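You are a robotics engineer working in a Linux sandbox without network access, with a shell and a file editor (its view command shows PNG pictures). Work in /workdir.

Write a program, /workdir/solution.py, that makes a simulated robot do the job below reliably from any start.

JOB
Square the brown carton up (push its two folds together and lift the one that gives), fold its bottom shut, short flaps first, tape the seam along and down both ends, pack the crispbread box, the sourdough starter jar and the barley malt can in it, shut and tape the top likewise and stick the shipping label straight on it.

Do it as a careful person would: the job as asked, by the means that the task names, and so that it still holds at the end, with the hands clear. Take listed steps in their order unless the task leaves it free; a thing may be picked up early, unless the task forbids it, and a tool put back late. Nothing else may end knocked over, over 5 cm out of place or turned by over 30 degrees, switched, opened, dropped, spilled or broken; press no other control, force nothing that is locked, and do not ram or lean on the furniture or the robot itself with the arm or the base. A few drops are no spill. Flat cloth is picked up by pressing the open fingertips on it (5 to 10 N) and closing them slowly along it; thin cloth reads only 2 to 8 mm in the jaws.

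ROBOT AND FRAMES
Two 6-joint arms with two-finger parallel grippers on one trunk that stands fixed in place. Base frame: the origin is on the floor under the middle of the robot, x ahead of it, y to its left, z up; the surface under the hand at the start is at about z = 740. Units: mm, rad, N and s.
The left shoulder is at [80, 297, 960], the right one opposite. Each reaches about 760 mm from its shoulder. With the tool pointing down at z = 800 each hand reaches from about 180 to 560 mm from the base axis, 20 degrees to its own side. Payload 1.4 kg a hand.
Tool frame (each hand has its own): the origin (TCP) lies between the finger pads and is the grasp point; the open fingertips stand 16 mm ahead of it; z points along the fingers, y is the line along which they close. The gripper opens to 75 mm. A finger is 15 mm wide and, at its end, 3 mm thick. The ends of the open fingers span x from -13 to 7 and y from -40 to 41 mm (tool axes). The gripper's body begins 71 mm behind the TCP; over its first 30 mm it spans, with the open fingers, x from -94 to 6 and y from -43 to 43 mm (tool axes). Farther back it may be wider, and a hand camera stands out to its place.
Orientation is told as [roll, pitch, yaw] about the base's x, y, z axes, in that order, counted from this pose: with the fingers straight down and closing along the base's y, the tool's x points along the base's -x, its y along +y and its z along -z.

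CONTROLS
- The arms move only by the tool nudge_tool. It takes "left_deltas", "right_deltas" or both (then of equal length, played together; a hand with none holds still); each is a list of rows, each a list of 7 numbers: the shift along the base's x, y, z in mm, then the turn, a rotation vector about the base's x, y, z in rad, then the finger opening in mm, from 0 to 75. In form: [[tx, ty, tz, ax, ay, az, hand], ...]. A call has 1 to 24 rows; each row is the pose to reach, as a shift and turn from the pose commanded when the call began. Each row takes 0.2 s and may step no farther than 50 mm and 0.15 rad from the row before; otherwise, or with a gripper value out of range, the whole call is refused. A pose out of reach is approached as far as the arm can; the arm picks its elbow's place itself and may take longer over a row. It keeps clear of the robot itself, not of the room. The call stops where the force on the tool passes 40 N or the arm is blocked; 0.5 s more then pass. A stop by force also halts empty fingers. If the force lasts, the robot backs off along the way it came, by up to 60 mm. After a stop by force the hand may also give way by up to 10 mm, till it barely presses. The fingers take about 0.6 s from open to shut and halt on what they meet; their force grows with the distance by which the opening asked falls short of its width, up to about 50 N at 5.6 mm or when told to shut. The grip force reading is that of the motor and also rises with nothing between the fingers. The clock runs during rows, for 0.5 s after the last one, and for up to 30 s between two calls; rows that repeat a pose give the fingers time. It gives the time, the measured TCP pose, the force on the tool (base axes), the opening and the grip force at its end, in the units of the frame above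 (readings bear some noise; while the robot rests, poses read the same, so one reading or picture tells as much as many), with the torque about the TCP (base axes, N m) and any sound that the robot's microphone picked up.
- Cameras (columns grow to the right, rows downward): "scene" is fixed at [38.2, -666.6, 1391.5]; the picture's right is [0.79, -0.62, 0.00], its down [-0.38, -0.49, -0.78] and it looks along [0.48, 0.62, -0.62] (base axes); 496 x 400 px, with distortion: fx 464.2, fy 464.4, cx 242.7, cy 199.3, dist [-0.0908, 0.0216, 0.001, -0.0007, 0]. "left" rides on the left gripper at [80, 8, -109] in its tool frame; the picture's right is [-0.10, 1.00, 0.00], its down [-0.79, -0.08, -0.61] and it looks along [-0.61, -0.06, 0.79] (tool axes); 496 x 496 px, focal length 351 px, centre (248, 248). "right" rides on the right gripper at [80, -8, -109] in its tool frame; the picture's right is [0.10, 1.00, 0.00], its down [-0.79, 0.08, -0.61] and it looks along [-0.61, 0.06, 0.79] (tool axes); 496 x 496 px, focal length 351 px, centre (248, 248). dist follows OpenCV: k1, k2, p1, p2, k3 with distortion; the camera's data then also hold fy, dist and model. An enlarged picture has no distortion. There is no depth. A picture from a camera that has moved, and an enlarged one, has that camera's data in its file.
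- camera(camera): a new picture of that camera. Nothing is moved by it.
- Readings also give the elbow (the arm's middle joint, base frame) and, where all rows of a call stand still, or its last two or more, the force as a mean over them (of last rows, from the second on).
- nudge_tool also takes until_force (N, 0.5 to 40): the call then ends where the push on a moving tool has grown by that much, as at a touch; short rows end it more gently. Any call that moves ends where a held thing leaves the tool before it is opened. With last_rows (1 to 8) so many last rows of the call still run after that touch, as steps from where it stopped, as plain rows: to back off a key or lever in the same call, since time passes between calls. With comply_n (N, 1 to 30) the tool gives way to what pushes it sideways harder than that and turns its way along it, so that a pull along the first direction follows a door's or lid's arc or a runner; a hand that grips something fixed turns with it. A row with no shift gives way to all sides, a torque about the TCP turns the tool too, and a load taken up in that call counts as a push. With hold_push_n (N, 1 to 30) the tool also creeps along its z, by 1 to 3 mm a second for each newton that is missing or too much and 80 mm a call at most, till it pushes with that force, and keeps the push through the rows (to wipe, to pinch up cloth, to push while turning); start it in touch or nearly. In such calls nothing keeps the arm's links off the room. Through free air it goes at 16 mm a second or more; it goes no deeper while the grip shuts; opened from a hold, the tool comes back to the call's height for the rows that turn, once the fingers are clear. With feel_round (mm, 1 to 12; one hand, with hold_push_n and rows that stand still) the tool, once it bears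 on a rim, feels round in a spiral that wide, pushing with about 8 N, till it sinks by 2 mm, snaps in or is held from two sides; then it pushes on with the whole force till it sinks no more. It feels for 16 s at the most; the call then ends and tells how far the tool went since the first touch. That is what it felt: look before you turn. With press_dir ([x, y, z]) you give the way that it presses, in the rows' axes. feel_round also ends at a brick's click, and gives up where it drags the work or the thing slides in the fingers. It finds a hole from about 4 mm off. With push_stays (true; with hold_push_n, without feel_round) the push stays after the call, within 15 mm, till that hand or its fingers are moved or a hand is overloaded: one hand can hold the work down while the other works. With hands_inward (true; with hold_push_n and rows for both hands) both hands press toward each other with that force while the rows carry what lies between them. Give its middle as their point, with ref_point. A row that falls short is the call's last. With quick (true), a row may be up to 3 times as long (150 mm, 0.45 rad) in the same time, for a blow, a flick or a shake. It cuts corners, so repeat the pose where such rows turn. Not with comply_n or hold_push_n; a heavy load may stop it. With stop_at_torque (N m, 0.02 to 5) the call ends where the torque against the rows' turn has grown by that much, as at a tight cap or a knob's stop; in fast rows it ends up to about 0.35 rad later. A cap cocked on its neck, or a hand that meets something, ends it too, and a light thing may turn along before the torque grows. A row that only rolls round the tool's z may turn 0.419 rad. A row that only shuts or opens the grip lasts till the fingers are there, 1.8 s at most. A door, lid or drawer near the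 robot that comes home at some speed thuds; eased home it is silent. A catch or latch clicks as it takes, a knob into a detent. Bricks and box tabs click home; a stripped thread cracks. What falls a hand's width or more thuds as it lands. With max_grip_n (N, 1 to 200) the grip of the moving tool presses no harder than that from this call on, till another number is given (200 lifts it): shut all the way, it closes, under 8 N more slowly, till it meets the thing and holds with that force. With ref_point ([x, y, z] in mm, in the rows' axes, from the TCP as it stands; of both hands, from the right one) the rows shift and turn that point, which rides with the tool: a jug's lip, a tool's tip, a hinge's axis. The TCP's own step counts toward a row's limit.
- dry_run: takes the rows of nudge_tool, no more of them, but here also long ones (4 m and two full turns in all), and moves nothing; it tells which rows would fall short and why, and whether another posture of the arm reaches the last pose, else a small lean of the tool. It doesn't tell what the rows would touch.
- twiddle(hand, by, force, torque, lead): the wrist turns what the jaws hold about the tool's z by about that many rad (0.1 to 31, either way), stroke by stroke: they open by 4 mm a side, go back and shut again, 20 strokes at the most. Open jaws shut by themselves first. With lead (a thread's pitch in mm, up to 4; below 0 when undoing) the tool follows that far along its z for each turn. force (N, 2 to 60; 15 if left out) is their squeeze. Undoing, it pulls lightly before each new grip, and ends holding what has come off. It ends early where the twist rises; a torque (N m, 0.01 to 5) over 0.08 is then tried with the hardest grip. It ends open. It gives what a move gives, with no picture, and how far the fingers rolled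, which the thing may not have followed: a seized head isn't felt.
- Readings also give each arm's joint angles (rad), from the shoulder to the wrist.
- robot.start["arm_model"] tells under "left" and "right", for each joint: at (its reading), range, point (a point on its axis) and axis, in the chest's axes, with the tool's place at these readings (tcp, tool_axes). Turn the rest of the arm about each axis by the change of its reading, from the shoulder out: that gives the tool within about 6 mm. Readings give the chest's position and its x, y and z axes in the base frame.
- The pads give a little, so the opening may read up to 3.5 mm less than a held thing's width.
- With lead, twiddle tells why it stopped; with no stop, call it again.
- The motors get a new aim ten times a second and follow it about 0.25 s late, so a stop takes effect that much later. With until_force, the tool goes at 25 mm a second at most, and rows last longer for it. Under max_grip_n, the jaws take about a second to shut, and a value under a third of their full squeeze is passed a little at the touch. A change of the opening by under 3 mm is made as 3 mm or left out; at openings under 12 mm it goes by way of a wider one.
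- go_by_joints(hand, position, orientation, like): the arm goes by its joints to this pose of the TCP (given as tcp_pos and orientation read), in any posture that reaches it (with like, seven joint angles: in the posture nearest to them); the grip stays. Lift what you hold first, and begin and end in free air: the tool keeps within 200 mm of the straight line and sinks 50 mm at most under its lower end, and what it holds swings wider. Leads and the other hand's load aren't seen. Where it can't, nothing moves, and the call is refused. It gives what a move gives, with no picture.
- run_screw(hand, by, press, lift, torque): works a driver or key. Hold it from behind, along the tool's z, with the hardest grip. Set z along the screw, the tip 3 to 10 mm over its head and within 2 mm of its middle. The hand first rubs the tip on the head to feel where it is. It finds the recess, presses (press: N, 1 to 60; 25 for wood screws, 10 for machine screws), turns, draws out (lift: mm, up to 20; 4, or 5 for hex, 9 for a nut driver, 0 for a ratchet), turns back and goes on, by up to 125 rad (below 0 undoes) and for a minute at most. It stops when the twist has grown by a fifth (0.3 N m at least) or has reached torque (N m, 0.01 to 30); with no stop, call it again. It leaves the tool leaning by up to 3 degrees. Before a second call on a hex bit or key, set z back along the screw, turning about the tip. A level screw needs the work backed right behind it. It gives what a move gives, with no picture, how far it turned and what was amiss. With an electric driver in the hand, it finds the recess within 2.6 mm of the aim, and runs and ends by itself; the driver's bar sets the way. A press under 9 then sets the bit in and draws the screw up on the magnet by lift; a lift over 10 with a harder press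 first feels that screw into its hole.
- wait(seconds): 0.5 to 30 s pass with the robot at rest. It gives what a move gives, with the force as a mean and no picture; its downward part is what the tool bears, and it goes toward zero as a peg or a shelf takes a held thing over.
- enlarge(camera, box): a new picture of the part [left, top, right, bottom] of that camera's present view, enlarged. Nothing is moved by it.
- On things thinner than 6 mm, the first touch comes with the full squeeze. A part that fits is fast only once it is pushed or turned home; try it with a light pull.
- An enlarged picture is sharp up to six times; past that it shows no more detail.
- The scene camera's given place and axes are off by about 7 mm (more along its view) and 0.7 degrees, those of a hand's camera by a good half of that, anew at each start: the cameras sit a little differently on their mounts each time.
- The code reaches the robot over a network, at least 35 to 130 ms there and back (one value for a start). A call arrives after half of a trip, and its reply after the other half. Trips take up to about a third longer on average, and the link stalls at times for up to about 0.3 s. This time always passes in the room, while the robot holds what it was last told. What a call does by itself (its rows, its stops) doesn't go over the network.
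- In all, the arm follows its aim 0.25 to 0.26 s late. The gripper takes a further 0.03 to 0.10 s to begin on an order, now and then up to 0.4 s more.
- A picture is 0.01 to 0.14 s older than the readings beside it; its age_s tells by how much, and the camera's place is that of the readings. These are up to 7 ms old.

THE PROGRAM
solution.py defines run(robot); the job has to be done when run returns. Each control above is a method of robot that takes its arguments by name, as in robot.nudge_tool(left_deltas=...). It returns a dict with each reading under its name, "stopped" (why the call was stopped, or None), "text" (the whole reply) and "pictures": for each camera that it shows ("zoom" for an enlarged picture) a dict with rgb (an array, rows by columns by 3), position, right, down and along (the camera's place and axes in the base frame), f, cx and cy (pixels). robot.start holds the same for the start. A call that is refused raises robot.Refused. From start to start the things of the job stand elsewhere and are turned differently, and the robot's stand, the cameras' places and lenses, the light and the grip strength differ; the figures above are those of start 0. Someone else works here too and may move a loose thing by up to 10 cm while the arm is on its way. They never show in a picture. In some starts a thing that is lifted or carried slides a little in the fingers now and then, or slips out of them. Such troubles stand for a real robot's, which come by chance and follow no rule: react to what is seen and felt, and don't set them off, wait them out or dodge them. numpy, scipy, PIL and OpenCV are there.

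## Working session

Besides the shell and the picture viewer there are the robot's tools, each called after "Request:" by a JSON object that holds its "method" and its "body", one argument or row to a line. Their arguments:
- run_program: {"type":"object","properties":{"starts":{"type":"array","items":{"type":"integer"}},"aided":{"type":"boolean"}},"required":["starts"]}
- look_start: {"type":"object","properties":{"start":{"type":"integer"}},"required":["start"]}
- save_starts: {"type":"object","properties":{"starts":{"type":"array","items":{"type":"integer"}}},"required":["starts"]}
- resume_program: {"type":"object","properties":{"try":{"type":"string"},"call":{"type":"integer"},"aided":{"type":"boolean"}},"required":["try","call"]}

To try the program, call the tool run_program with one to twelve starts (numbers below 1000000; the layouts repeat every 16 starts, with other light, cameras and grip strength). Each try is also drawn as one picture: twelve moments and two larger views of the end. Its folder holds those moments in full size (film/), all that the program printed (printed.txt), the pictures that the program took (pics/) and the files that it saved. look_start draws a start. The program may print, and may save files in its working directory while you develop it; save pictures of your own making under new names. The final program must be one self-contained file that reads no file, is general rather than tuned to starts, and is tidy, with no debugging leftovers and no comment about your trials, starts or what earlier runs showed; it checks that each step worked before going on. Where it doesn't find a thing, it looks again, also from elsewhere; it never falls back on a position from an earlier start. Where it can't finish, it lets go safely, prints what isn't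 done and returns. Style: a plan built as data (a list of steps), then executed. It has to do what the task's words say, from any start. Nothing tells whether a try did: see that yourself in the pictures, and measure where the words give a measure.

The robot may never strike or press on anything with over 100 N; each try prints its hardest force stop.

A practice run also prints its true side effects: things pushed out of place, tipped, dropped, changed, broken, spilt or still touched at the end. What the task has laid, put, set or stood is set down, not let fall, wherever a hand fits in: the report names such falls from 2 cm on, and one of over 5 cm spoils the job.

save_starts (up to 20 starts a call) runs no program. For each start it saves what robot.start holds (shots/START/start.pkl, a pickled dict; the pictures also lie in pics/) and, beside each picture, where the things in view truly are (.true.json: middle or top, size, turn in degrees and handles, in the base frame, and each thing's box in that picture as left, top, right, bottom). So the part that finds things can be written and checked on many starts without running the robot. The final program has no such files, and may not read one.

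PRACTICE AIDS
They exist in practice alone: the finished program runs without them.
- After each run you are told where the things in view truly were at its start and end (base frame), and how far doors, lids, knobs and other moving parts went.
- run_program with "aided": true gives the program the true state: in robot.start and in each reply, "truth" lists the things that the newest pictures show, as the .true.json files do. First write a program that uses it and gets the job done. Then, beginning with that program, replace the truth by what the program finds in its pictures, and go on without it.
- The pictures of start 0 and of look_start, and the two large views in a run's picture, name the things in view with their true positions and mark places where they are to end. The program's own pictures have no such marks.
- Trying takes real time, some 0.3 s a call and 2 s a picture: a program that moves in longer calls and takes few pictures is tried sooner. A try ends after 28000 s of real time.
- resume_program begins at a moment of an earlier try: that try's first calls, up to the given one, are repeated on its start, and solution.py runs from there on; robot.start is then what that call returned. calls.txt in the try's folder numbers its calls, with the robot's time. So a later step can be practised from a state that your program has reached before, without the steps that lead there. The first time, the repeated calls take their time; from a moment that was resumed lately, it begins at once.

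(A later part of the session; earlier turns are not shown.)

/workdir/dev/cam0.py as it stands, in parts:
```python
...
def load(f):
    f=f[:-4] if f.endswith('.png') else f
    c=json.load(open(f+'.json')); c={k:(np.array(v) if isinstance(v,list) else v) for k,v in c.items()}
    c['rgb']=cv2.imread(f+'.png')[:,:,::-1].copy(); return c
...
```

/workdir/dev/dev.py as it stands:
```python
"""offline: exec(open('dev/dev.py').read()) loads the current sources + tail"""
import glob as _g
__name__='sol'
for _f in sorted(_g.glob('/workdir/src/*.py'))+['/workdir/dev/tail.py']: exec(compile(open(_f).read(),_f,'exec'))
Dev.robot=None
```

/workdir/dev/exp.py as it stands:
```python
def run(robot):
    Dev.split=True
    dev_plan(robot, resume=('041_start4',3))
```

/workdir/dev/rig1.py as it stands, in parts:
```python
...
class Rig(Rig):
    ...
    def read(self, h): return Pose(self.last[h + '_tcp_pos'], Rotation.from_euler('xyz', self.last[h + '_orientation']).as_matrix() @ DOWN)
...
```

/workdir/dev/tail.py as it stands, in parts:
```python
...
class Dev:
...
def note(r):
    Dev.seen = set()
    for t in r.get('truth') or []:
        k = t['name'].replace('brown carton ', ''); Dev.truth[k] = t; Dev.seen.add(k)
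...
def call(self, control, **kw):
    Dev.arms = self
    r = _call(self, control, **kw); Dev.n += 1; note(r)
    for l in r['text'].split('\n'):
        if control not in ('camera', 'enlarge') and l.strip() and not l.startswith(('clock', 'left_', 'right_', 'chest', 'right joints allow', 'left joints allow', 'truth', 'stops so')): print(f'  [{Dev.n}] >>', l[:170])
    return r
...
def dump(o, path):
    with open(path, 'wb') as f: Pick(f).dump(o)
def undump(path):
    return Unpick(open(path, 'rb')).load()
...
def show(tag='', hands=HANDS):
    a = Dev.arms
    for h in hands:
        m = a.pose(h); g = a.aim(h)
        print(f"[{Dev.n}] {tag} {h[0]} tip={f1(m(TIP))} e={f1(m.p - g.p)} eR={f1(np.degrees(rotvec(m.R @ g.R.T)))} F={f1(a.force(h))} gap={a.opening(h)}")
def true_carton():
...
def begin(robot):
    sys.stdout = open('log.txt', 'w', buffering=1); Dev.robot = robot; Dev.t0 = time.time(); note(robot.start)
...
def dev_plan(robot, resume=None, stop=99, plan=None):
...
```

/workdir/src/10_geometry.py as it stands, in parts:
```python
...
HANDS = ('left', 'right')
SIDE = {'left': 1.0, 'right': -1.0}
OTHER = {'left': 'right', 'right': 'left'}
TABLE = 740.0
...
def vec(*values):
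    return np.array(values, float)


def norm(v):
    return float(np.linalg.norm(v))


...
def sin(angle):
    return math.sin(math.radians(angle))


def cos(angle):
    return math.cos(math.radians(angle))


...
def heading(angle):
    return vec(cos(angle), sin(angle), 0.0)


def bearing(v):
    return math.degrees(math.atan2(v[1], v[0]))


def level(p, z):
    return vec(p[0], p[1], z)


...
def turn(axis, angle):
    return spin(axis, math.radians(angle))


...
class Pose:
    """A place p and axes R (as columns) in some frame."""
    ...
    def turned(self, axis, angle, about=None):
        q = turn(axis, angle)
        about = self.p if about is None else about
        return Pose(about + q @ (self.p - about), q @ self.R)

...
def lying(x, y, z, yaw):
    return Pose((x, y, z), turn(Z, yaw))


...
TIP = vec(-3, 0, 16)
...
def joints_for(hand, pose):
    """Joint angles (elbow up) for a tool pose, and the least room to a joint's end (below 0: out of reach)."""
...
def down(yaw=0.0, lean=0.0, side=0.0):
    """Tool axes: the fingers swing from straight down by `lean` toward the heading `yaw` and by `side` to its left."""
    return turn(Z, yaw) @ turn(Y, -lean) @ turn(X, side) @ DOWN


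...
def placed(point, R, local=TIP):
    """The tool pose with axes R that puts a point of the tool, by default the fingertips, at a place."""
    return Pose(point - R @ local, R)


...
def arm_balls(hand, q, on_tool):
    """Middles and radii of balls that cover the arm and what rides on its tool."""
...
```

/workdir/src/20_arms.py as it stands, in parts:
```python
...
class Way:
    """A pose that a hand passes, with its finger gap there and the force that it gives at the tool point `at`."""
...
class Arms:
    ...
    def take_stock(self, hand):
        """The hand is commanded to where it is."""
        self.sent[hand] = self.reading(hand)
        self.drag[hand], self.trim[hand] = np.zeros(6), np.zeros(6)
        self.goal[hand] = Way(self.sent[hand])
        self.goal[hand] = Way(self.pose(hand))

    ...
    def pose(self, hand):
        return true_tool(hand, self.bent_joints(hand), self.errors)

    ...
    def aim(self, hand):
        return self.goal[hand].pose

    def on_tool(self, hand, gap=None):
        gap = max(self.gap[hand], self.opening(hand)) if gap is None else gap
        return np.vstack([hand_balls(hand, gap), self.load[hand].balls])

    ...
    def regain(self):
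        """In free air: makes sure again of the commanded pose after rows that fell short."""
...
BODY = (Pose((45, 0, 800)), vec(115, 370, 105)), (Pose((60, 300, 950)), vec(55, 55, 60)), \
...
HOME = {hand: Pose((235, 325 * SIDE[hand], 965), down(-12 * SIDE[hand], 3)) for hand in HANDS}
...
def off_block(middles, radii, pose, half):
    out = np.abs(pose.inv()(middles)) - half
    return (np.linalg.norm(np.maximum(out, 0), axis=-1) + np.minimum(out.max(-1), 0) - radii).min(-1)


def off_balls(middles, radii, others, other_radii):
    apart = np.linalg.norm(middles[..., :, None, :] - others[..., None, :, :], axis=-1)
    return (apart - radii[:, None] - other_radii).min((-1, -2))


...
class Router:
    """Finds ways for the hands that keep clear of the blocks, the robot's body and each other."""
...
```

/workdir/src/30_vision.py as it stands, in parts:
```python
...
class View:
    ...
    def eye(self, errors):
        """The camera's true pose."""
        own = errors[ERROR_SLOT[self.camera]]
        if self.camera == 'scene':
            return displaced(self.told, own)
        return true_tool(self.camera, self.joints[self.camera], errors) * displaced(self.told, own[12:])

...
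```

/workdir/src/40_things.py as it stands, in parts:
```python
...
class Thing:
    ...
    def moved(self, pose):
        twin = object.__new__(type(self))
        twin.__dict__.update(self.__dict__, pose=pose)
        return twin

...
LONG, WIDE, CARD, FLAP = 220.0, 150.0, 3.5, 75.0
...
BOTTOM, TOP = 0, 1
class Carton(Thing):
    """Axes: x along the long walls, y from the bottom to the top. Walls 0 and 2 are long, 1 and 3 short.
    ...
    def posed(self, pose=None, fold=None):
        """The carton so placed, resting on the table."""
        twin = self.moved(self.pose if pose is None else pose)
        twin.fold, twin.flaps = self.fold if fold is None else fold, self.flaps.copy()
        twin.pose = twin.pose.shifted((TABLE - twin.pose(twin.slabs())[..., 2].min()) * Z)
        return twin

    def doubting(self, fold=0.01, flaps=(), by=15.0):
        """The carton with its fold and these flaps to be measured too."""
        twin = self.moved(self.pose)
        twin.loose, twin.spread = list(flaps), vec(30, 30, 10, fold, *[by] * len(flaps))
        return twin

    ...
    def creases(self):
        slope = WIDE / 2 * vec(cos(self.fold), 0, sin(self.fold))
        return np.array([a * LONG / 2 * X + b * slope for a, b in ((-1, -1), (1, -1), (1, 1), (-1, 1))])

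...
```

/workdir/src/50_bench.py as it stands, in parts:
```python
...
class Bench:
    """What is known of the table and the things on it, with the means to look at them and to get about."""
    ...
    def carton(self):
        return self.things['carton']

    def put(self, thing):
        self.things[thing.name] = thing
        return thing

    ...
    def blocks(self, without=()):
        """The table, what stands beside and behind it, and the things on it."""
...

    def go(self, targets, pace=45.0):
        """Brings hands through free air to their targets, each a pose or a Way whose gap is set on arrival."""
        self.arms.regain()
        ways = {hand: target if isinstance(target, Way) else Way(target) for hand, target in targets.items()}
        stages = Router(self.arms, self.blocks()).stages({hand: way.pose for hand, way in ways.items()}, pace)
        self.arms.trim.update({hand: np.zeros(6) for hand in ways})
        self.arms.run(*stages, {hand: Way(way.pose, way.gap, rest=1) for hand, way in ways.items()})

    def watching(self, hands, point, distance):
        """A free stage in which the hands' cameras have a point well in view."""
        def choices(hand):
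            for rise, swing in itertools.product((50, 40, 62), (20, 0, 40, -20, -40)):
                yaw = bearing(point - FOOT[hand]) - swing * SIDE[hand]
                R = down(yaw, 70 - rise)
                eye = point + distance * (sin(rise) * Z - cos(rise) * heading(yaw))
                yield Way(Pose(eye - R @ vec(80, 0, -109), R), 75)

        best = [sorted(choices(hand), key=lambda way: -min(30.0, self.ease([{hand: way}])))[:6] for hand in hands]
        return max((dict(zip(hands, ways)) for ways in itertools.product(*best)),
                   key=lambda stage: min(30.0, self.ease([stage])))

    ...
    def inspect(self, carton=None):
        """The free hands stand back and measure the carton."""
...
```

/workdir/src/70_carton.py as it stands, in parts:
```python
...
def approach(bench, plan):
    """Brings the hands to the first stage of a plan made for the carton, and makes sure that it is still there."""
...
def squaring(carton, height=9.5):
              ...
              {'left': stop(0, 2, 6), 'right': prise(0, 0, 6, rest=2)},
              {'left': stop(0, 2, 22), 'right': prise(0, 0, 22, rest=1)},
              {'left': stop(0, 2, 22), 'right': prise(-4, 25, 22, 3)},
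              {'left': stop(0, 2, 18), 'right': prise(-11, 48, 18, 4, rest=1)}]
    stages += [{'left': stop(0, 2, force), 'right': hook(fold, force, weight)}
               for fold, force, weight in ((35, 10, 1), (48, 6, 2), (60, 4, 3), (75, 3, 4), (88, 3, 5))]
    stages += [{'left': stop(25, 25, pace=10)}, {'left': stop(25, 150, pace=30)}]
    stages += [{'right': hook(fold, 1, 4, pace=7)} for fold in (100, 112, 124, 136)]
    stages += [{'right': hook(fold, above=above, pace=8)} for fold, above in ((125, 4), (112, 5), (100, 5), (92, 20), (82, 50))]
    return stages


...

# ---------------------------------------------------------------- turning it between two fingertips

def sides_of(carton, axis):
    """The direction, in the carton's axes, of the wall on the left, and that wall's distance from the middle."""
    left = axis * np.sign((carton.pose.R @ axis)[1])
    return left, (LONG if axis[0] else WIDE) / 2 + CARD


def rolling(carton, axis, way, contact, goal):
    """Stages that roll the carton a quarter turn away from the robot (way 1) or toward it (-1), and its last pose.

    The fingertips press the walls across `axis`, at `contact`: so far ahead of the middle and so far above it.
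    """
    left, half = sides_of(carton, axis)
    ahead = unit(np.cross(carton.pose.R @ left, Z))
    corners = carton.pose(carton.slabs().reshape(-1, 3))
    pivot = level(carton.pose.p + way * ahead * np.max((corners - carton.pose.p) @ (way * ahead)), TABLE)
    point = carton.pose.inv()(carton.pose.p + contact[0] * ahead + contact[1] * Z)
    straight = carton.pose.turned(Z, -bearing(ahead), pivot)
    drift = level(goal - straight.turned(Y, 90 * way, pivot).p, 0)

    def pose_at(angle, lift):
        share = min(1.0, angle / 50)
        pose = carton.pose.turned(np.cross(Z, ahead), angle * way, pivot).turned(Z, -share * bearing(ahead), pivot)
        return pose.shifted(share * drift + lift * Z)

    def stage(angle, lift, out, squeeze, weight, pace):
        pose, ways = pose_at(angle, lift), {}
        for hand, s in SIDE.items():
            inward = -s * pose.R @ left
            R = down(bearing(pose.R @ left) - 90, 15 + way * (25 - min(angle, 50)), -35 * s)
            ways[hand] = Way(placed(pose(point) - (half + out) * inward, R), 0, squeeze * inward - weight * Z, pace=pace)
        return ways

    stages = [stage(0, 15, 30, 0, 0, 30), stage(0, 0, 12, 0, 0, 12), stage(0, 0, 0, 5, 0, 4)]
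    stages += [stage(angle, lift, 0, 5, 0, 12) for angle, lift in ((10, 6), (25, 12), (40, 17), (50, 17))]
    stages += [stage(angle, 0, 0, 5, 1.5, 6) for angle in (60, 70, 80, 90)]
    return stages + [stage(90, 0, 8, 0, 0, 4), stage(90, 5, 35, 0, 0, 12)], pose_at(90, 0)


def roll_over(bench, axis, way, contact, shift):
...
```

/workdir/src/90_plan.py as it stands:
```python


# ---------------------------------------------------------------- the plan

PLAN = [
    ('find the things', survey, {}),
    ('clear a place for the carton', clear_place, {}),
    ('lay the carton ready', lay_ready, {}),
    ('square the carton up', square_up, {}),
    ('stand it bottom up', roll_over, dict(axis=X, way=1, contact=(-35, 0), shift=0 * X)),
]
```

```bash
cd /workdir && python3 - <<'E'
p='src/70_carton.py'; s=open(p).read()
s=s.replace("""for fold, above in ((125, 4), (112, 5), (100, 5), (92, 20), (82, 50))]""","""for fold, above in ((125, 4), (110, 5), (95, 5), (85, 8), (80, 50))]""")
old=s[s.index("# ---------------------------------------------------------------- turning it"):]
new='''# ---------------------------------------------------------------- turning it between two fingertips

def leftward(carton, axis):
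    """The carton's axis, with the sign that points to the robot's left."""
    return axis * np.sign((carton.pose.R @ axis)[1])


def carrying(carton, axis, track):
    """Stages in which closed fingertips press the two walls across `axis` and carry the carton between them.

    A station of the track holds the point between the tips, the bearing of the line through them, the tools' yaw
    and lean, the squeeze, the push downward and the pace.
    """
    half = (LONG if axis[0] else WIDE) / 2 + CARD

    def stage(station, out=0.0, above=0.0, pace=None):
        point, across, yaw, lean, squeeze, weight, own_pace = station
        return {hand: Way(placed(point + s * (half + out) * heading(across) + above * Z, down(yaw, lean, -35 * s)), 0,
                          (out == 0) * (-s * squeeze * heading(across) - weight * Z), pace=pace or own_pace)
                for hand, s in SIDE.items()}

    return [stage(track[0], 32, 15, 30), stage(track[0], 12, 0, 12), stage(track[0], pace=4),
            *map(stage, track[1:]), stage(track[-1], 8, 0, 4), stage(track[-1], 35, 5, 12)]


def tumbling(carton, axis, angle, offset, goal, final):
    """Stages that tip the carton over by that angle, away from the robot, and the carton after them.

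    It hangs from a point `offset` along its own y and lands at the goal, the line between the tips on the bearing `final`.
    """
    across = bearing(carton.pose.R @ leftward(carton, axis))
    start, ahead = carton.pose(offset * Y), heading(final - 90)
    landed = carton.pose.turned(heading(across), angle).turned(Z, final - across)
    landed = carton.posed(Pose(goal, landed.R))
    end = landed.pose(offset * Y)
    pivot = level(end - ((WIDE if axis[0] else LONG) / 2 + CARD) * ahead, TABLE)
    high = TABLE + norm(end - pivot) + 20

    def arc(tilt, above):
        return pivot + turn(heading(final), -tilt) @ (end - pivot) + above * Z

    rise = [(start + 50 * Z, 30), (level(start, high), 8)] if angle == 90 else [(level(start, high), 42)]
    track = [(start, across, across - 90, 42, 5, 0, 4)]
    track += [(point, across, across - 90, lean, 5, 0, 12) for point, lean in rise]
    track += [(level(arc(25, 0), high), final, final - 90, -12, squeeze, 0, 12) for squeeze in (5, 3.5)]
    track += [(arc(tilt, above), final, final - 90, -12, 4.5, weight, 6)
              for tilt, above, weight in ((25, 6, 0), (16, 4, 0), (8, 2, 0), (0, 0, 1.5))]
    return carrying(carton, axis, track), landed


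def tumble(bench, axis, angle, offset, final):
    """Tips the carton over in the air and sets it down at the site."""
    stages = approach(bench, lambda carton: tumbling(carton, axis, angle, offset, bench.site, final)[0])
    bench.arms.run(*stages[1:])
    bench.inspect(tumbling(bench.carton, axis, angle, offset, bench.site, final)[1].doubting(fold=5))


def swivelling(carton, axis, goal, final):
    """Stages that lift the standing carton, turn it till the line between the tips has the bearing `final`, and set it down."""
    across = bearing(carton.pose.R @ leftward(carton, axis))
    start = carton.pose.p + 15 * Z
    end = level(goal, start[2])
    track = [(start + share * (end - start) + lift * Z, angle, 0.6 * (angle - 90), 14, 5, weight, 8)
             for share, lift, weight in ((0, 0, 0), (0, 12, 0), (0.5, 12, 0), (1, 12, 0), (1, -1, 1))
             for angle in [across + share * (final - across)]]
    return carrying(carton, axis, track), carton.moved(Pose(level(goal, carton.pose.p[2]), turn(Z, final - across) @ carton.pose.R))


def swivel(bench, axis, final, shift=0 * X):
    stages = approach(bench, lambda carton: swivelling(carton, axis, bench.site + shift, final)[0])
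    bench.arms.run(*stages[1:])
    bench.inspect(swivelling(bench.carton, axis, bench.site + shift, final)[1].doubting(fold=5))
'''
s=s.replace(old,new)
open(p,'w').write(s)
p='src/90_plan.py'; s=open(p).read()
s=s.replace("roll_over, dict(axis=X, way=1, contact=(-35, 0), shift=0 * X)","tumble, dict(axis=X, angle=90, offset=-38, final=90)")
open(p,'w').write(s)
E
cat > dev/chk.py <<'E'
"""offline helpers: fake bench and stage checks"""
exec(open('/workdir/dev/dev.py').read())
class FakeRobot:
    start = pickle.load(open('/workdir/shots/4/start.pkl', 'rb'))
def fake(edge=300):
    b = Bench(FakeRobot()); b.edge = edge; b.ends = (-450, 450); b.site = vec(450, 0, TABLE); return b
def upside(psi, x=450, y=0, flaps=None):
    c = Carton().posed(Pose((x, y, 866), turn(Z, psi) @ np.column_stack([X, -Z, Y])), 90)
    if flaps is not None: c.flaps[BOTTOM] = flaps
    return c
def upright(psi, x=450, y=0, flaps=None):
    c = Carton(); c.flaps[BOTTOM] = 90
    if flaps is not None: c.flaps[TOP] = flaps
    return c.posed(Pose((x, y, 794), turn(Z, psi) @ np.column_stack([X, Z, -Y])), 90)
def parts(b, hand, way, carton=None, other=None):
    q, room = joints_for(hand, way.pose); gap = way.gap if way.gap is not None else b.arms.gap[hand]
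    on = b.arms.on_tool(hand, gap); m, r = arm_balls(hand, q, on); n = len(on)
    keep = np.ones(len(r), bool); keep[[0, 1, 6, 7]] = False
    c = min(off_block(m[keep], r[keep], *k) for k in carton.blocks()) if carton else 99
    room_b = min(off_block(m, r, *k) for k in b.blocks(['carton']))
    body = min(min(off_block(m[:n], r[:n], *k) for k in BODY), off_balls(m[:n], r[:n], m[n:n + 7], r[n:n + 7]))
    arm = 99 if other is None else off_balls(m, r, *arm_balls(OTHER[hand], joints_for(OTHER[hand], other.pose)[0], b.arms.on_tool(OTHER[hand], other.gap or 0)))
    return room, c, room_b, body, arm, q
def check(b, stages, cartons=None):
    last = {}
    for i, s in enumerate(stages):
        last.update(s); c = cartons[i] if isinstance(cartons, list) else cartons; out = []
        for h, w in s.items():
            p = parts(b, h, w, c, last.get(OTHER[h])); out.append('%s %s room %.2f box %.0f env %.0f body %.0f arm %.0f' % (h[0], w.pose(TIP).round().astype(int), *p[:5]))
        print(i, ' | '.join(out))
E
cat > tmp/t2.py <<'E'
exec(open('dev/chk.py').read())
b=fake()
lyingc=Carton().posed(lying(450,45,818,-90),90)
st,l=tumbling(lyingc,X,90,-38,b.site,90); check(b,st,[lyingc]*3+[None]*(len(st)-6)+[l]*3)
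print('flip'); c=upside(32,flaps=90); st,l=tumbling(c,Z,180,35,b.site,122); check(b,st,[c]*3+[None]*(len(st)-6)+[l]*3)
print('swivel'); c=upside(90,flaps=(0,98,0,98)); st,l=swivelling(c,X,b.site,55); check(b,st,[c]*3+[None]*(len(st)-6)+[l]*3)
print('swivel2'); c=upside(58,flaps=(0,98,0,98)); st,l=swivelling(c,Z,b.site,120); check(b,st,[c]*3+[None]*(len(st)-6)+[l]*3)
E
python3 tmp/t2.py
```

```text
0 l [412 190 834] room 0.56 box 36 env 100 body 96 arm 282 | r [ 412 -100  834] room 0.60 box 36 env 100 body 96 arm 282
1 l [412 170 818] room 0.54 box 16 env 85 body 96 arm 242 | r [412 -80 818] room 0.61 box 16 env 85 body 96 arm 242
2 l [412 158 818] room 0.54 box 4 env 85 body 96 arm 218 | r [412 -68 818] room 0.62 box 4 env 85 body 96 arm 218
3 l [412 158 868] room 0.82 box 99 env 135 body 104 arm 218 | r [412 -68 868] room 0.88 box 99 env 135 body 104 arm 218
4 l [412 158 941] room 0.57 box 99 env 143 body 120 arm 218 | r [412 -68 941] room 0.71 box 99 env 146 body 133 arm 218
5 l [374 114 941] room 0.30 box 99 env 126 body 73 arm 218 | r [ 374 -114  941] room 0.30 box 99 env 126 body 73 arm 218
6 l [374 114 941] room 0.30 box 99 env 126 body 73 arm 218 | r [ 374 -114  941] room 0.30 box 99 env 126 body 73 arm 218
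7 l [374 114 927] room 0.35 box 99 env 126 body 80 arm 218 | r [ 374 -114  927] room 0.35 box 99 env 126 body 80 arm 218
8 l [402 114 923] room 0.29 box 99 env 97 body 72 arm 218 | r [ 402 -114  923] room 0.29 box 99 env 97 body 72 arm 218
9 l [426 114 915] room 0.23 box 99 env 73 body 64 arm 218 | r [ 426 -114  915] room 0.23 box 99 env 73 body 64 arm 218
10 l [450 114 904] room 0.18 box 4 env 49 body 56 arm 218 | r [ 450 -114  904] room 0.18 box 4 env 49 body 56 arm 218
11 l [450 122 904] room 0.17 box 12 env 49 body 55 arm 234 | r [ 450 -122  904] room 0.17 box 12 env 49 body 55 arm 234
12 l [450 148 909] room 0.11 box 39 env 53 body 47 arm 288 | r [ 450 -148  909] room 0.11 box 39 env 53 body 47 arm 288
flip
0 l [391  94 846] room 0.48 box 36 env 112 body 52 arm 212 | r [509 -94 846] room 0.71 box 36 env 72 body 168 arm 212
1 l [402  77 831] room 0.53 box 16 env 97 body 62 arm 172 | r [498 -77 831] room 0.73 box 16 env 84 body 172 arm 172
2 l [408  67 831] room 0.58 box 4 env 97 body 69 arm 148 | r [492 -67 831] room 0.74 box 4 env 92 body 173 arm 148
3 l [408  67 904] room 0.71 box 99 env 171 body 71 arm 148 | r [492 -67 904] room 0.74 box 99 env 92 body 165 arm 148
4 l [367  41 904] room 0.92 box 99 env 171 body 144 arm 143 | r [451 -92 904] room -0.48 box 99 env 48 body -21 arm 143
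5 l [367  41 904] room 0.92 box 99 env 171 body 144 arm 143 | r [451 -92 904] room -0.48 box 99 env 48 body -21 arm 143
6 l [367  41 875] room 0.92 box 99 env 142 body 124 arm 143 | r [451 -92 875] room -0.42 box 99 env 42 body -13 arm 143
7 l [384  51 861] room 0.97 box 99 env 128 body 129 arm 144 | r [467 -82 861] room -0.55 box 99 env 40 body -7 arm 144
8 l [397  59 846] room 1.01 box 99 env 113 body 133 arm 146 | r [480 -74 846] room -0.65 box 99 env 38 body -2 arm 146
9 l [408  67 829] room 1.01 box 4 env 96 body 138 arm 148 | r [492 -67 829] room -0.74 box -13 env 37 body 3 arm 148
10 l [404  73 829] room 1.00 box 12 env 96 body 134 arm 162 | r [496 -73 829] room -0.76 box -7 env 35 body 4 arm 162
11 l [390  96 834] room 0.96 box 39 env 101 body 122 arm 209 | r [510 -96 834] room -0.85 box 15 env 30 body 3 arm 209
swivel
0 l [450 146 896] room 0.85 box 40 env 121 body 157 arm 282 | r [ 450 -146  896] room 0.85 box 40 env 121 body 157 arm 282
1 l [450 126 881] room 0.93 box 16 env 121 body 162 arm 242 | r [ 450 -126  881] room 0.93 box 16 env 121 body 162 arm 242
2 l [450 114 881] room 0.95 box 5 env 121 body 162 arm 218 | r [ 450 -114  881] room 0.95 box 5 env 121 body 162 arm 218
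3 l [450 114 893] room 0.90 box 99 env 121 body 161 arm 218 | r [ 450 -114  893] room 0.90 box 99 env 121 body 161 arm 218
4 l [484 108 893] room 0.64 box 99 env 66 body 134 arm 218 | r [ 416 -108  893] room 1.08 box 99 env 160 body 130 arm 218
5 l [515  93 893] room 0.24 box 99 env 15 body 86 arm 218 | r [385 -93 893] room 0.87 box 99 env 160 body 96 arm 218
6 l [515  93 880] room 0.30 box 4 env 15 body 96 arm 218 | r [385 -93 880] room 0.84 box 3 env 147 body 88 arm 218
7 l [520 100 880] room 0.26 box 12 env 10 body 90 arm 234 | r [ 380 -100  880] room 0.81 box 11 env 147 body 84 arm 234
8 l [535 122 885] room -0.17 box 38 env -4 body 51 arm 287 | r [ 365 -122  885] room 0.74 box 39 env 152 body 75 arm 287
swivel2
0 l [356  59 896] room 0.75 box 32 env 163 body 73 arm 181 | r [544 -59 896] room -0.61 box -1 env 17 body 51 arm 181
1 l [373  48 881] room 0.79 box 9 env 148 body 75 arm 151 | r [527 -48 881] room -0.45 box -9 env 18 body 55 arm 151
2 l [383  42 881] room 0.84 box -3 env 148 body 83 arm 132 | r [517 -42 881] room -0.39 box -15 env 20 body 54 arm 132
3 l [383  42 893] room 0.87 box 99 env 160 body 90 arm 131 | r [517 -42 893] room -0.41 box 99 env 23 body 51 arm 131
4 l [395  56 893] room 0.92 box 99 env 160 body 102 arm 148 | r [505 -56 893] room 0.06 box 99 env 18 body 67 arm 148
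5 l [411  68 893] room 1.03 box 99 env 160 body 119 arm 148 | r [489 -68 893] room 0.49 box 99 env 48 body 116 arm 148
6 l [411  68 880] room 1.00 box 3 env 147 body 113 arm 148 | r [489 -68 880] room 0.54 box 4 env 48 body 124 arm 148
7 l [407  75 880] room 0.97 box 11 env 147 body 109 arm 164 | r [493 -75 880] room 0.52 box 12 env 44 body 121 arm 164
8 l [393  98 885] room 0.90 box 38 env 152 body 100 arm 218 | r [507 -98 885] room 0.41 box 39 env 29 body 110 arm 218
```

```bash
cd /workdir && cat >> dev/chk.py <<'E'
def scores(b, hand, poses, carton, gap=0, blocks=None):
    """vectorised: room, box, env, body for many poses"""
    qr = [joints_for(hand, p) for p in poses]; q = np.array([a for a, _ in qr]); room = np.array([r for _, r in qr])
    on = b.arms.on_tool(hand, gap); m, r = arm_balls(hand, q, on); n = len(on)
    keep = np.ones(len(r), bool); keep[[0, 6]] = False
    box = np.min([off_block(m[:, keep], r[keep], *k) for k in carton.blocks()], 0) if carton else 99 + 0 * room
    env = np.min([off_block(m, r, *k) for k in b.blocks(['carton'])], 0)
    body = np.minimum(np.min([off_block(m[:, :n], r[:n], *k) for k in BODY], 0), off_balls(m[:, :n], r[:n], m[:, n:n + 7], r[n:n + 7]))
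    return np.column_stack([room, box, env, body])
def best_axes(b, hand, stations, grid, gap=0, local=TIP, top=5, wb=3.0):
    """stations: (point, rotation applied to R0, carton)"""
    Rs = [down(*g) for g in grid]; S = None
    for point, Q, c in stations:
        s = scores(b, hand, [placed(point, Q @ R, local) for R in Rs], c, gap); S = s if S is None else np.minimum(S, s)
    val = np.min([S[:, 0] * 100, S[:, 1] * wb + 10, S[:, 2], S[:, 3] - 10], 0)
    return [(round(val[i]), tuple(grid[i]), S[i].round(2).tolist()) for i in np.argsort(-val)[:top]]
E
cat > tmp/t3.py <<'E'
exec(open('dev/chk.py').read())
np.set_printoptions(precision=2)
b=fake()
grid=[(y,l,s) for y in range(-105,106,15) for l in range(-30,76,10) for s in range(-55,56,10)]
for (a0,a1,x0,y0,x1,y1) in ((90,32,450,0,440,40),(90,60,450,0,440,30),(60,32,440,30,440,40)):
  for h in HANDS:
    res=[]
    for k in (0,0.5,1):
        st=[]
        for t in (0,1):
            a=a0+t*(a1-a0); c=upside(a,x0+t*(x1-x0),y0+t*(y1-y0),(0,98,0,98))
            for out in (0,20): st.append((c.pose.p+22*Z+SIDE[h]*(114.5+out)*heading(a),turn(Z,k*(a-a0)),c))
        res+=[(r[0],k)+r[1:] for r in best_axes(b,h,st,grid,top=2)]
    print('swivel',a0,a1,h); [print('   ',r) for r in sorted(res,reverse=True)[:3]]
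for psi,x,y in ((32,440,40),(32,440,0),(15,440,0),(0,440,0)):
  for h in HANDS:
    c=upside(psi,x,y,90); c2=upright(psi,x,y); n=heading(psi+90); p=level(c.pose.p,831)+SIDE[h]*79.5*n; o=SIDE[h]*20*n; Q=turn(n,55)
    st=[(p,np.eye(3),c),(p+o,np.eye(3),c),(p+75*Z,np.eye(3),None),(p+75*Z-35*heading(psi),Q,None),(p,Q,c2),(p+o,Q,c2)]
    print('flip',psi,x,y,h); [print('   ',r) for r in best_axes(b,h,st,grid,top=2)]
E
time python3 tmp/t3.py
```

```text
swivel 90 32 left
    (21, 0.5, (45, -20, -55), [0.33, 3.88, 20.75, 67.96])
    (19, 1, (75, -20, -55), [0.19, 3.6, 23.34, 74.11])
    (18, 0, (15, -10, -55), [0.58, 2.64, 24.26, 97.42])
swivel 90 32 right
    (29, 1, (0, 0, 55), [0.31, 6.48, 85.06, 38.97])
    (29, 0.5, (-30, 0, 55), [0.31, 6.57, 153.26, 39.06])
    (28, 0.5, (105, 60, -25), [0.33, 6.12, 125.71, 61.03])
swivel 90 60 left
    (36, 1, (45, -20, -55), [0.48, 8.78, 68.38, 75.89])
    (36, 0.5, (30, -20, -55), [0.48, 8.78, 68.38, 75.89])
    (35, 1, (60, -30, -45), [0.44, 8.46, 75.21, 89.03])
swivel 90 60 right
    (37, 1, (-15, -30, 55), [0.43, 8.95, 88.13, 74.81])
    (37, 0.5, (-30, -30, 55), [0.43, 8.95, 134.32, 116.11])
    (37, 0, (-45, -30, 55), [0.43, 8.95, 134.32, 116.11])
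swivel 60 32 left
    (21, 1, (45, -20, -55), [0.4, 3.6, 23.34, 74.11])
    (21, 0.5, (30, -20, -55), [0.33, 3.88, 20.75, 67.96])
    (18, 0, (15, -10, -55), [0.58, 2.64, 24.26, 97.42])
swivel 60 32 right
    (31, 1, (105, 60, -35), [0.31, 7.6, 120.39, 44.82])
    (31, 0.5, (105, 50, -45), [0.34, 6.92, 136.64, 58.79])
    (31, 0.5, (90, 60, -35), [0.31, 7.65, 120.39, 42.66])
flip 32 440 40 left
    (33, (-15, 60, -35), [0.34, 7.7, 59.23, 75.65])
    (32, (15, 40, -55), [0.37, 7.41, 76.72, 68.77])
flip 32 440 40 right
    (17, (15, 70, 55), [0.45, 2.32, 23.75, 119.29])
    (12, (-45, -30, 55), [0.12, 3.89, 29.06, 114.72])
flip 32 440 0 left
    (34, (-75, 70, 15), [0.34, 9.03, 44.95, 89.73])
    (33, (-30, 70, -25), [0.33, 9.22, 40.31, 72.54])
flip 32 440 0 right
    (17, (15, 70, 55), [0.4, 2.32, 23.75, 120.01])
    (13, (45, 70, 25), [0.18, 0.9, 14.37, 100.95])
flip 15 440 0 left
    (38, (45, -20, -55), [0.38, 9.24, 70.01, 114.08])
    (36, (0, 60, -55), [0.43, 8.56, 41.52, 104.14])
flip 15 440 0 right
    (30, (-45, -30, 55), [0.3, 8.36, 58.97, 127.11])
    (30, (30, 70, 45), [0.38, 6.98, 30.26, 135.2])
flip 0 440 0 left
    (40, (45, -30, -55), [0.45, 10.14, 77.72, 140.97])
    (36, (45, -20, -55), [0.54, 8.78, 91.9, 139.5])
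flip 0 440 0 right
    (40, (-45, -30, 55), [0.45, 10.14, 77.72, 140.97])
    (36, (-45, -20, 55), [0.54, 8.78, 91.9, 139.5])
real	0m49.242s
user	0m48.596s
sys	0m0.763s
```

```bash
cd /workdir && cat > dev/exp.py <<'E'
def split(bench, on=True): Dev.split=on
def run(robot):
    dev_plan(robot, resume=('041_start4',3), plan=PLAN[:4]+[('s',split,{})]+PLAN[4:])
E
dev/build
```

```text
1678 lines
```

Request:
{"method": "resume_program", "body": {
  "try": "041_start4",
  "call": 50,
  "aided": true
}}

```text
start 4: the program ran to its end; ended at 113 s after 18 calls; force stops 0; side effects: none; picture: runs/045_start4/film.png
truly, at the start (base frame, mm): crispbread box middle [374.0, 374.0, 773.0], turned -178.0 degrees; brown carton inside top [400.0, 75.0, 818.0], turned -90.0 degrees; sourdough starter jar middle [333.0, -216.0, 776.0], turned -179.0 degrees; barley malt can middle [304.0, -420.0, 775.0], turned 76.0 degrees; shipping label middle [520.0, 345.0, 815.0], turned -90.0 degrees; brown carton back bottom flap middle [356.0, -75.0, 751.0], turned to 0.0 degrees (shut 90.0, open 0.0); brown carton front bottom flap middle [356.0, 75.0, 742.0], turned to 0.0 degrees (shut 90.0, open 0.0); brown carton back wall middle [445.0, -75.0, 751.0], turned to 178.0 degrees (shut 90.0, open 0.0); brown carton left bottom flap middle [360.0, 110.0, 748.0], turned to 0.0 degrees (shut 90.0, open 0.0); brown carton left wall middle [445.0, 110.0, 748.0], turned to 2.0 degrees (shut 90.0, open 0.0); brown carton back top flap middle [534.0, -75.0, 751.0], turned to 0.0 degrees (shut 90.0, open 0.0); brown carton left top flap middle [530.0, 110.0, 748.0], turned to 0.0 degrees (shut 90.0, open 0.0); brown carton front top flap middle [534.0, 75.0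, 742.0], turned to 0.0 degrees (shut 90.0, open 0.0); label feeder middle [546.0, 345.0, 777.0], turned -90.0 degrees; bakery door lever middle [139.0, 586.0, 1021.0], turned to -0.0 degrees (shut 0.0, open 40.0)
truly, at the end (base frame, mm): brown carton middle [446.0, 61.0, 742.0], turned -88.0 degrees; crispbread box middle [374.0, 374.0, 773.0], turned -178.0 degrees; sourdough starter jar middle [304.0, -312.0, 776.0], turned -179.0 degrees; barley malt can middle [304.0, -420.0, 775.0], turned 76.0 degrees; shipping label middle [520.0, 345.0, 815.0], turned -90.0 degrees; brown carton back bottom flap middle [358.0, 26.0, 892.0], turned to 0.0 degrees (shut 90.0, open 0.0); brown carton back wall middle [447.0, 29.0, 892.0], turned to 102.4 degrees (shut 90.0, open 0.0); brown carton right bottom flap middle [364.0, -70.0, 816.0], turned to -0.0 degrees (shut 90.0, open 0.0); brown carton right wall middle [449.0, -67.0, 817.0], turned to 77.6 degrees (shut 90.0, open 0.0); brown carton left bottom flap middle [358.0, 154.0, 817.0], turned to 0.0 degrees (shut 90.0, open 0.0); brown carton back top flap middle [535.0, 31.0, 892.0], turned to 0.0 degrees (shut 90.0, open 0.0); brown carton left wall middle [443.0, 156.0, 817.0], turned to 77.6 degrees (shut 90.0, open 0.0); brown carton right top flap middle [534.0, -65.0, 816.0], turned to -0.0 degrees (shut 90.0, open 0.0); brown carton left top flap middle [528.0, 159.0, 817.0], turned to 0.0 degrees (shut 90.0, open 0.0); brown carton front bottom flap middle [357.0, 58.0, 742.0], turned to 0.0 degrees (shut 90.0, open 0.0); brown carton front top flap middle [535.0, 63.0, 742.0], turned to 0.1 degrees (shut 90.0, open 0.0)
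truly, parts that move: brown carton back bottom flap turns from 90 (shut) to 0 (open) degrees: 0 at the start, 0 to 0 on the way, 0 at the end; brown carton front bottom flap turns from 90 (shut) to 0 (open) degrees: 0 at the start, 0 to 0 on the way, 0 at the end; brown carton back wall turns from 90 (shut) to 0 (open) degrees: 178 at the start, 65.3 to 178 on the way, 102.4 at the end; brown carton left bottom flap turns from 90 (shut) to 0 (open) degrees: 0 at the start, 0 to 0 on the way, 0 at the end; brown carton left wall turns from 90 (shut) to 0 (open) degrees: 2 at the start, 2 to 114.7 on the way, 77.6 at the end; brown carton back top flap turns from 90 (shut) to 0 (open) degrees: 0 at the start, 0 to 0 on the way, 0 at the end; brown carton left top flap turns from 90 (shut) to 0 (open) degrees: 0 at the start, 0 to 0 on the way, 0 at the end; brown carton front top flap turns from 90 (shut) to 0 (open) degrees: 0 at the start, 0 to 0.1 on the way, 0.1 at the end
```

```bash
cd /workdir && W=170 dev/l | grep -v " [lr] tip"
```

```text
#### 045_start4
== step 3 after call 50 clock 72.8 real 0 square the carton up
[56] see carton [444.3 -1.7 746.1] yaw -90.2 fold 2 flaps [[0, 0, 0, 0], [0, 0, 0, 0]] | err [-0.7 -1.7 -0.5] 0.2deg fold 2  m=0.88 moved 0
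[68] see carton [446.0 43.1 816.8] yaw -88.6 fold 78 flaps [[0, 0, 0, 0], [0, 0, 0, 0]] | err [-0.5 -2.0 -0.2] 0.3deg fold 78  m=0.91 moved 30
Traceback (most recent call last):
  File "solution.py", line 1670, in dev_plan
    try: plan[k][1](bench, **plan[k][2])
         ~~~~~~~~~~^^^^^^^^^^^^^^^^^^^^^
  File "solution.py", line 1457, in square_up
    raise Trouble('the carton is not square')
<run_path>.Trouble: the carton is not square
```

```bash
cd /workdir && W=170 dev/l | head -24; cat runs/045*/calls.txt | tail -14
```

```text
#### 045_start4
== step 3 after call 50 clock 72.8 real 0 square the carton up
[56] see carton [444.3 -1.7 746.1] yaw -90.2 fold 2 flaps [[0, 0, 0, 0], [0, 0, 0, 0]] | err [-0.7 -1.7 -0.5] 0.2deg fold 2  m=0.88 moved 0
[57]  l tip=[443.6 190.8 747.9] e=[-1.2 -0.4 0.8] eR=[-0.4 0.4 0.3] F=[1.0 1.1 3.2] gap=0.0
[57]  r tip=[442.4 -179.5 760.8] e=[0.0 -0.1 1.3] eR=[0.4 -0.0 -0.3] F=[0.6 -0.9 2.5] gap=39.9
[58]  l tip=[442.2 182.9 742.7] e=[-2.5 -1.3 0.7] eR=[-0.3 0.6 0.2] F=[1.4 8.2 6.2] gap=0.0
[58]  r tip=[440.9 -169.3 760.0] e=[-1.5 0.2 0.6] eR=[0.0 0.2 -0.0] F=[1.2 -7.1 3.9] gap=40.5
[59]  l tip=[442.9 181.4 741.7] e=[-2.0 -2.9 -0.3] eR=[0.1 0.4 0.1] F=[0.8 21.7 5.4] gap=0.0
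[59]  r tip=[439.4 -168.4 759.2] e=[-2.8 1.1 -0.1] eR=[-0.3 0.3 0.5] F=[-1.9 -21.1 4.1] gap=41.7
[60]  l tip=[442.3 181.6 741.8] e=[-2.5 -2.7 -0.1] eR=[-0.1 0.5 0.2] F=[0.7 18.8 4.5] gap=0.0
[60]  r tip=[447.4 -147.0 833.9] e=[4.7 10.7 26.0] eR=[2.9 -1.5 0.1] F=[-1.9 -17.0 5.0] gap=40.8
[64]  l tip=[446.6 212.6 895.6] e=[1.3 3.4 5.5] eR=[-0.0 -1.8 -0.8] F=[0.1 0.6 -2.2] gap=0.0
[64]  r tip=[445.7 -44.3 934.8] e=[0.1 1.7 -0.1] eR=[0.2 -0.3 0.1] F=[0.5 1.0 -3.2] gap=39.9
[68] see carton [446.0 43.1 816.8] yaw -88.6 fold 78 flaps [[0, 0, 0, 0], [0, 0, 0, 0]] | err [-0.5 -2.0 -0.2] 0.3deg fold 78  m=0.91 moved 30
Traceback (most recent call last):
  File "solution.py", line 1670, in dev_plan
    try: plan[k][1](bench, **plan[k][2])
         ~~~~~~~~~~^^^^^^^^^^^^^^^^^^^^^
  File "solution.py", line 1457, in square_up
    raise Trouble('the carton is not square')
<run_path>.Trouble: the carton is not square

55 79.8 s camera
56 79.9 s enlarge
57 82.2 s nudge_tool
58 83.8 s nudge_tool
59 85.2 s nudge_tool
60 89.3 s nudge_tool
61 94.9 s nudge_tool
62 100.4 s nudge_tool
63 105.9 s nudge_tool
64 107.5 s nudge_tool
65 112.5 s nudge_tool
66 112.5 s camera
67 112.7 s camera
68 112.8 s enlarge
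```

```bash
cd /workdir && cat > dev/exp.py <<'E'
def probe(bench):
    arms=bench.arms; Dev.mock=True
    c=bench.put(Carton().posed(lying(446.5,45,817,-88.3),78))
    R=down(0,8,35)
    def at(c,fold,out=0,r=128,f=0,pace=8,rest=0):
        along=c.pose.R[:,0]; B=c.pose(c.creases()[1]); d=cos(fold)*along+sin(fold)*Z; n=sin(fold)*along-cos(fold)*Z
        return {'right':Way(placed(B+r*d+(CARD+2+out)*n,R),0,-f*n,pace=pace,rest=rest)}
    bench.go({'left':HOME['left'],**at(c,78,25)})
    for top,hold in ((110,0),(137,0),(137,8),(137,0)):
        arms.run(*[at(c,a,f=1) for a in np.linspace(80,top,6)],at(c,top,f=2,rest=1)); box('top'); show('',['right'])
        if hold: arms.call('wait',seconds=hold); box('held')
        arms.run(*[at(c,a) for a in np.linspace(top,100,4)]); box('100')
        arms.run(*[at(c,a,pace=4) for a in (95,90,85,80,74)]); box('free')
        arms.call('wait',seconds=4); box('later')
        T,a=true_carton(); c=bench.put(Carton().posed(T,a))
def split(bench, on=True): Dev.split=on
def run(robot):
    begin(robot); bench,Dev.n,Dev.truth=undump('/workdir/runs/041_start4/step3.pkl'); Dev.arms=a=bench.arms; Dev.n=68; a.reply=robot.start; note(robot.start)
    for h in HANDS: a.take_stock(h); a.gap[h]=75; a.adrift.add(h)
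    probe(bench); Dev.split=True; Dev.mock=False
    tumble(bench,X,90,-38,90)
    dump((bench,Dev.n,Dev.truth),'step5.pkl'); print('step 5 after call',Dev.n)
E
dev/build
```

```text
1697 lines
```

Request:
{"method": "resume_program", "body": {
  "try": "045_start4",
  "call": 68,
  "aided": true
}}

```text
start 4: the program crashed; ended at 143 s after 8 calls; force stops 0; side effects: none; picture: runs/046_start4/film.png
truly, at the start (base frame, mm): crispbread box middle [374.0, 374.0, 773.0], turned -178.0 degrees; brown carton inside top [400.0, 75.0, 818.0], turned -90.0 degrees; sourdough starter jar middle [333.0, -216.0, 776.0], turned -179.0 degrees; barley malt can middle [304.0, -420.0, 775.0], turned 76.0 degrees; shipping label middle [520.0, 345.0, 815.0], turned -90.0 degrees; brown carton back bottom flap middle [356.0, -75.0, 751.0], turned to 0.0 degrees (shut 90.0, open 0.0); brown carton front bottom flap middle [356.0, 75.0, 742.0], turned to 0.0 degrees (shut 90.0, open 0.0); brown carton back wall middle [445.0, -75.0, 751.0], turned to 178.0 degrees (shut 90.0, open 0.0); brown carton left bottom flap middle [360.0, 110.0, 748.0], turned to 0.0 degrees (shut 90.0, open 0.0); brown carton left wall middle [445.0, 110.0, 748.0], turned to 2.0 degrees (shut 90.0, open 0.0); brown carton back top flap middle [534.0, -75.0, 751.0], turned to 0.0 degrees (shut 90.0, open 0.0); brown carton left top flap middle [530.0, 110.0, 748.0], turned to 0.0 degrees (shut 90.0, open 0.0); brown carton front top flap middle [534.0, 75.0, 742.0], turned to 0.0 degrees (shut 90.0, open 0.0); label feeder middle [546.0, 345.0, 777.0], turned -90.0 degrees; bakery door lever middle [139.0, 586.0, 1021.0], turned to -0.0 degrees (shut 0.0, open 40.0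)
truly, at the end (base frame, mm): brown carton middle [447.0, 168.0, 742.0], turned -87.0 degrees; crispbread box middle [374.0, 374.0, 773.0], turned -178.0 degrees; brown carton inside top [403.0, 165.0, 818.0], turned -87.0 degrees; sourdough starter jar middle [304.0, -312.0, 776.0], turned -179.0 degrees; barley malt can middle [304.0, -420.0, 775.0], turned 76.0 degrees; shipping label middle [520.0, 345.0, 815.0], turned -90.0 degrees; brown carton right wall middle [454.0, 40.0, 817.0], turned to 77.7 degrees (shut 90.0, open 0.0); brown carton back wall middle [449.0, 136.0, 892.0], turned to 102.3 degrees (shut 90.0, open 0.0); brown carton right bottom flap middle [370.0, 36.0, 816.0], turned to -0.0 degrees (shut 90.0, open 0.0); brown carton right top flap middle [539.0, 45.0, 816.0], turned to -0.0 degrees (shut 90.0, open 0.0); brown carton back bottom flap middle [360.0, 131.0, 892.0], turned to 0.0 degrees (shut 90.0, open 0.0); brown carton back top flap middle [538.0, 141.0, 892.0], turned to 0.0 degrees (shut 90.0, open 0.0); brown carton left bottom flap middle [357.0, 259.0, 817.0], turned to 0.0 degrees (shut 90.0, open 0.0); brown carton front bottom flap middle [359.0, 163.0, 743.0], turned to 1.2 degrees (shut 90.0, open 0.0); brown carton front top flap middle [536.0, 173.0, 742.0], turned to 0.3 degrees (shut 90.0, open 0.0); brown carton left wall middle [442.0, 264.0, 817.0], turned to 77.7 degrees (shut 90.0, open 0.0)
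truly, parts that move: brown carton back bottom flap turns from 90 (shut) to 0 (open) degrees: 0 at the start, 0 to 0 on the way, 0 at the end; brown carton front bottom flap turns from 90 (shut) to 0 (open) degrees: 0 at the start, 0 to 1.4 on the way, 1.2 at the end; brown carton back wall turns from 90 (shut) to 0 (open) degrees: 178 at the start, 65.3 to 178 on the way, 102.3 at the end; brown carton left bottom flap turns from 90 (shut) to 0 (open) degrees: 0 at the start, 0 to 0 on the way, 0 at the end; brown carton left wall turns from 90 (shut) to 0 (open) degrees: 2 at the start, 2 to 114.7 on the way, 77.7 at the end; brown carton back top flap turns from 90 (shut) to 0 (open) degrees: 0 at the start, 0 to 0 on the way, 0 at the end; brown carton left top flap turns from 90 (shut) to 0 (open) degrees: 0 at the start, 0 to 0 on the way, 0 at the end; brown carton front top flap turns from 90 (shut) to 0 (open) degrees: 0 at the start, 0 to 0.3 on the way, 0.3 at the end
Traceback (most recent call last):
  File "solution.py", line 1695, in run
    probe(bench); Dev.split=True; Dev.mock=False
    ~~~~~^^^^^^^
  File "solution.py", line 1685, in probe
    arms.run(*[at(c,a,f=1) for a in np.linspace(80,top,6)],at(c,top,f=2,rest=1)); box('top'); show('',['right'])
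    ~~~~~~~~^^^^^^^^^^^^^^^^^^^^^^^^^^^^^^^^^^^^^^^^^^^^^^^^^^^^^^^^^^^^^^^^^^^^
  File "solution.py", line 1654, in run_stages
    try: _run(self, *stages, **k)
         ~~~~^^^^^^^^^^^^^^^^^^^^
  File "solution.py", line 443, in run
    raise Trouble(reply['stopped'].split(';')[0])
<run_path>.Trouble: stopped in row 20 (right hand): the held thing left the tool
```

```bash
cd /workdir && W=170 dev/l | grep -v " l tip"
```

```text
#### 046_start4
[72] top true [446.0 130.7 809.9] ex[   9 -100    0] ey[100   9   2] yaw -84.9 fold 61 
[72]  r tip=[443.1 -8.2 872.1] e=[-4.7 2.2 6.3] eR=[1.6 1.4 0.2] F=[-7.2 -6.6 1.8] gap=22.2
[73] 100 true [447.7 120.5 811.7] ex[  9 -99   6] ey[100   9   3] yaw -85.0 fold 49 
[74] free true [447.2 74.5 810.1] ex[ 10 -99  11] ey[99 10  3] yaw -84.4 fold 38 
[75] later true [447.2 73.5 810.1] ex[ 10 -99  11] ey[99 10  3] yaw -84.4 fold 38 
  [76] >> stopped in row 20 (right hand): the held thing left the tool; the commanded pose is now the measured one
```

```bash
cd /workdir && python3 - <<'E'
p='src/50_bench.py'; s=open(p).read()
old=s[s.index("    def go(self"):s.index("    def watching(self")]
new='''    def go(self, targets, pace=45.0):
        """Brings hands through free air to their targets, each a pose or a Way. Fingers shut first and open last."""
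        arms = self.arms
        arms.regain()
        ways = {hand: target if isinstance(target, Way) else Way(target) for hand, target in targets.items()}
        arms.trim.update({hand: np.zeros(6) for hand in ways})
        shutting = {hand: Way(arms.aim(hand), way.gap, rest=2) for hand, way in ways.items()
                    if way.gap is not None and way.gap < arms.gap[hand] - 3}
        if shutting:
            arms.run(shutting, letting_go=True)
        stages = Router(arms, self.blocks()).stages({hand: way.pose for hand, way in ways.items()}, pace)
        arms.run(*stages, {hand: Way(way.pose, way.gap, rest=1) for hand, way in ways.items()})

'''
s=s.replace(old,new)
open(p,'w').write(s)
E
dev/build
```

```text
1702 lines
```

Request:
{"method": "resume_program", "body": {
  "try": "045_start4",
  "call": 68,
  "aided": true
}}

```text
start 4: the program ran to its end; ended at 244 s after 56 calls; force stops 0; side effects: none; picture: runs/047_start4/film.png
truly, at the start (base frame, mm): crispbread box middle [374.0, 374.0, 773.0], turned -178.0 degrees; brown carton inside top [400.0, 75.0, 818.0], turned -90.0 degrees; sourdough starter jar middle [333.0, -216.0, 776.0], turned -179.0 degrees; barley malt can middle [304.0, -420.0, 775.0], turned 76.0 degrees; shipping label middle [520.0, 345.0, 815.0], turned -90.0 degrees; brown carton back bottom flap middle [356.0, -75.0, 751.0], turned to 0.0 degrees (shut 90.0, open 0.0); brown carton front bottom flap middle [356.0, 75.0, 742.0], turned to 0.0 degrees (shut 90.0, open 0.0); brown carton back wall middle [445.0, -75.0, 751.0], turned to 178.0 degrees (shut 90.0, open 0.0); brown carton left bottom flap middle [360.0, 110.0, 748.0], turned to 0.0 degrees (shut 90.0, open 0.0); brown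 carton left wall middle [445.0, 110.0, 748.0], turned to 2.0 degrees (shut 90.0, open 0.0); brown carton back top flap middle [534.0, -75.0, 751.0], turned to 0.0 degrees (shut 90.0, open 0.0); brown carton left top flap middle [530.0, 110.0, 748.0], turned to 0.0 degrees (shut 90.0, open 0.0); brown carton front top flap middle [534.0, 75.0, 742.0], turned to 0.0 degrees (shut 90.0, open 0.0); label feeder middle [546.0, 345.0, 777.0], turned -90.0 degrees; bakery door lever middle [139.0, 586.0, 1021.0], turned to -0.0 degrees (shut 0.0, open 40.0)
truly, at the end (base frame, mm): brown carton middle [341.0, 4.0, 866.0], turned -99.0 degrees; crispbread box middle [374.0, 378.0, 773.0], turned 178.0 degrees; brown carton inside top [417.0, -8.0, 911.0], turned -99.0 degrees; sourdough starter jar middle [304.0, -312.0, 776.0], turned -179.0 degrees; barley malt can middle [304.0, -420.0, 775.0], turned 76.0 degrees; brown carton left bottom flap middle [435.0, 113.0, 951.0], turned to 1.1 degrees (shut 90.0, open 0.0); brown carton right bottom flap middle [401.0, -107.0, 951.0], turned to 1.2 degrees (shut 90.0, open 0.0); brown carton front bottom flap middle [341.0, 4.0, 955.0], turned to 0.2 degrees (shut 90.0, open 0.0); brown carton back bottom flap middle [495.0, 2.0, 955.0], turned to 0.0 degrees (shut 90.0, open 0.0); brown carton left wall middle [435.0, 113.0, 866.0], turned to 98.5 degrees (shut 90.0, open 0.0); brown carton right wall middle [401.0, -108.0, 866.0], turned to 98.5 degrees (shut 90.0, open 0.0); brown carton back wall middle [495.0, 2.0, 866.0], turned to 81.5 degrees (shut 90.0, open 0.0); brown carton left top flap middle [435.0, 112.0, 782.0], turned to 1.3 degrees (shut 90.0, open 0.0); brown carton right top flap middle [401.0, -108.0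, 782.0], turned to -0.0 degrees (shut 90.0, open 0.0); brown carton front top flap middle [341.0, 4.0, 778.0], turned to 0.7 degrees (shut 90.0, open 0.0); brown carton back top flap middle [494.0, 2.0, 778.0], turned to 1.4 degrees (shut 90.0, open 0.0)
truly, parts that move: brown carton back bottom flap turns from 90 (shut) to 0 (open) degrees: 0 at the start, 0 to 0 on the way, 0 at the end; brown carton front bottom flap turns from 90 (shut) to 0 (open) degrees: 0 at the start, 0 to 0.2 on the way, 0.2 at the end; brown carton back wall turns from 90 (shut) to 0 (open) degrees: 178 at the start, 45 to 178 on the way, 81.5 at the end; brown carton left bottom flap turns from 90 (shut) to 0 (open) degrees: 0 at the start, 0 to 1.1 on the way, 1.1 at the end; brown carton left wall turns from 90 (shut) to 0 (open) degrees: 2 at the start, 2 to 135 on the way, 98.5 at the end; brown carton back top flap turns from 90 (shut) to 0 (open) degrees: 0 at the start, 0 to 1.7 on the way, 1.4 at the end; brown carton left top flap turns from 90 (shut) to 0 (open) degrees: 0 at the start, 0 to 1.7 on the way, 1.3 at the end; brown carton front top flap turns from 90 (shut) to 0 (open) degrees: 0 at the start, 0 to 0.7 on the way, 0.7 at the end
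```

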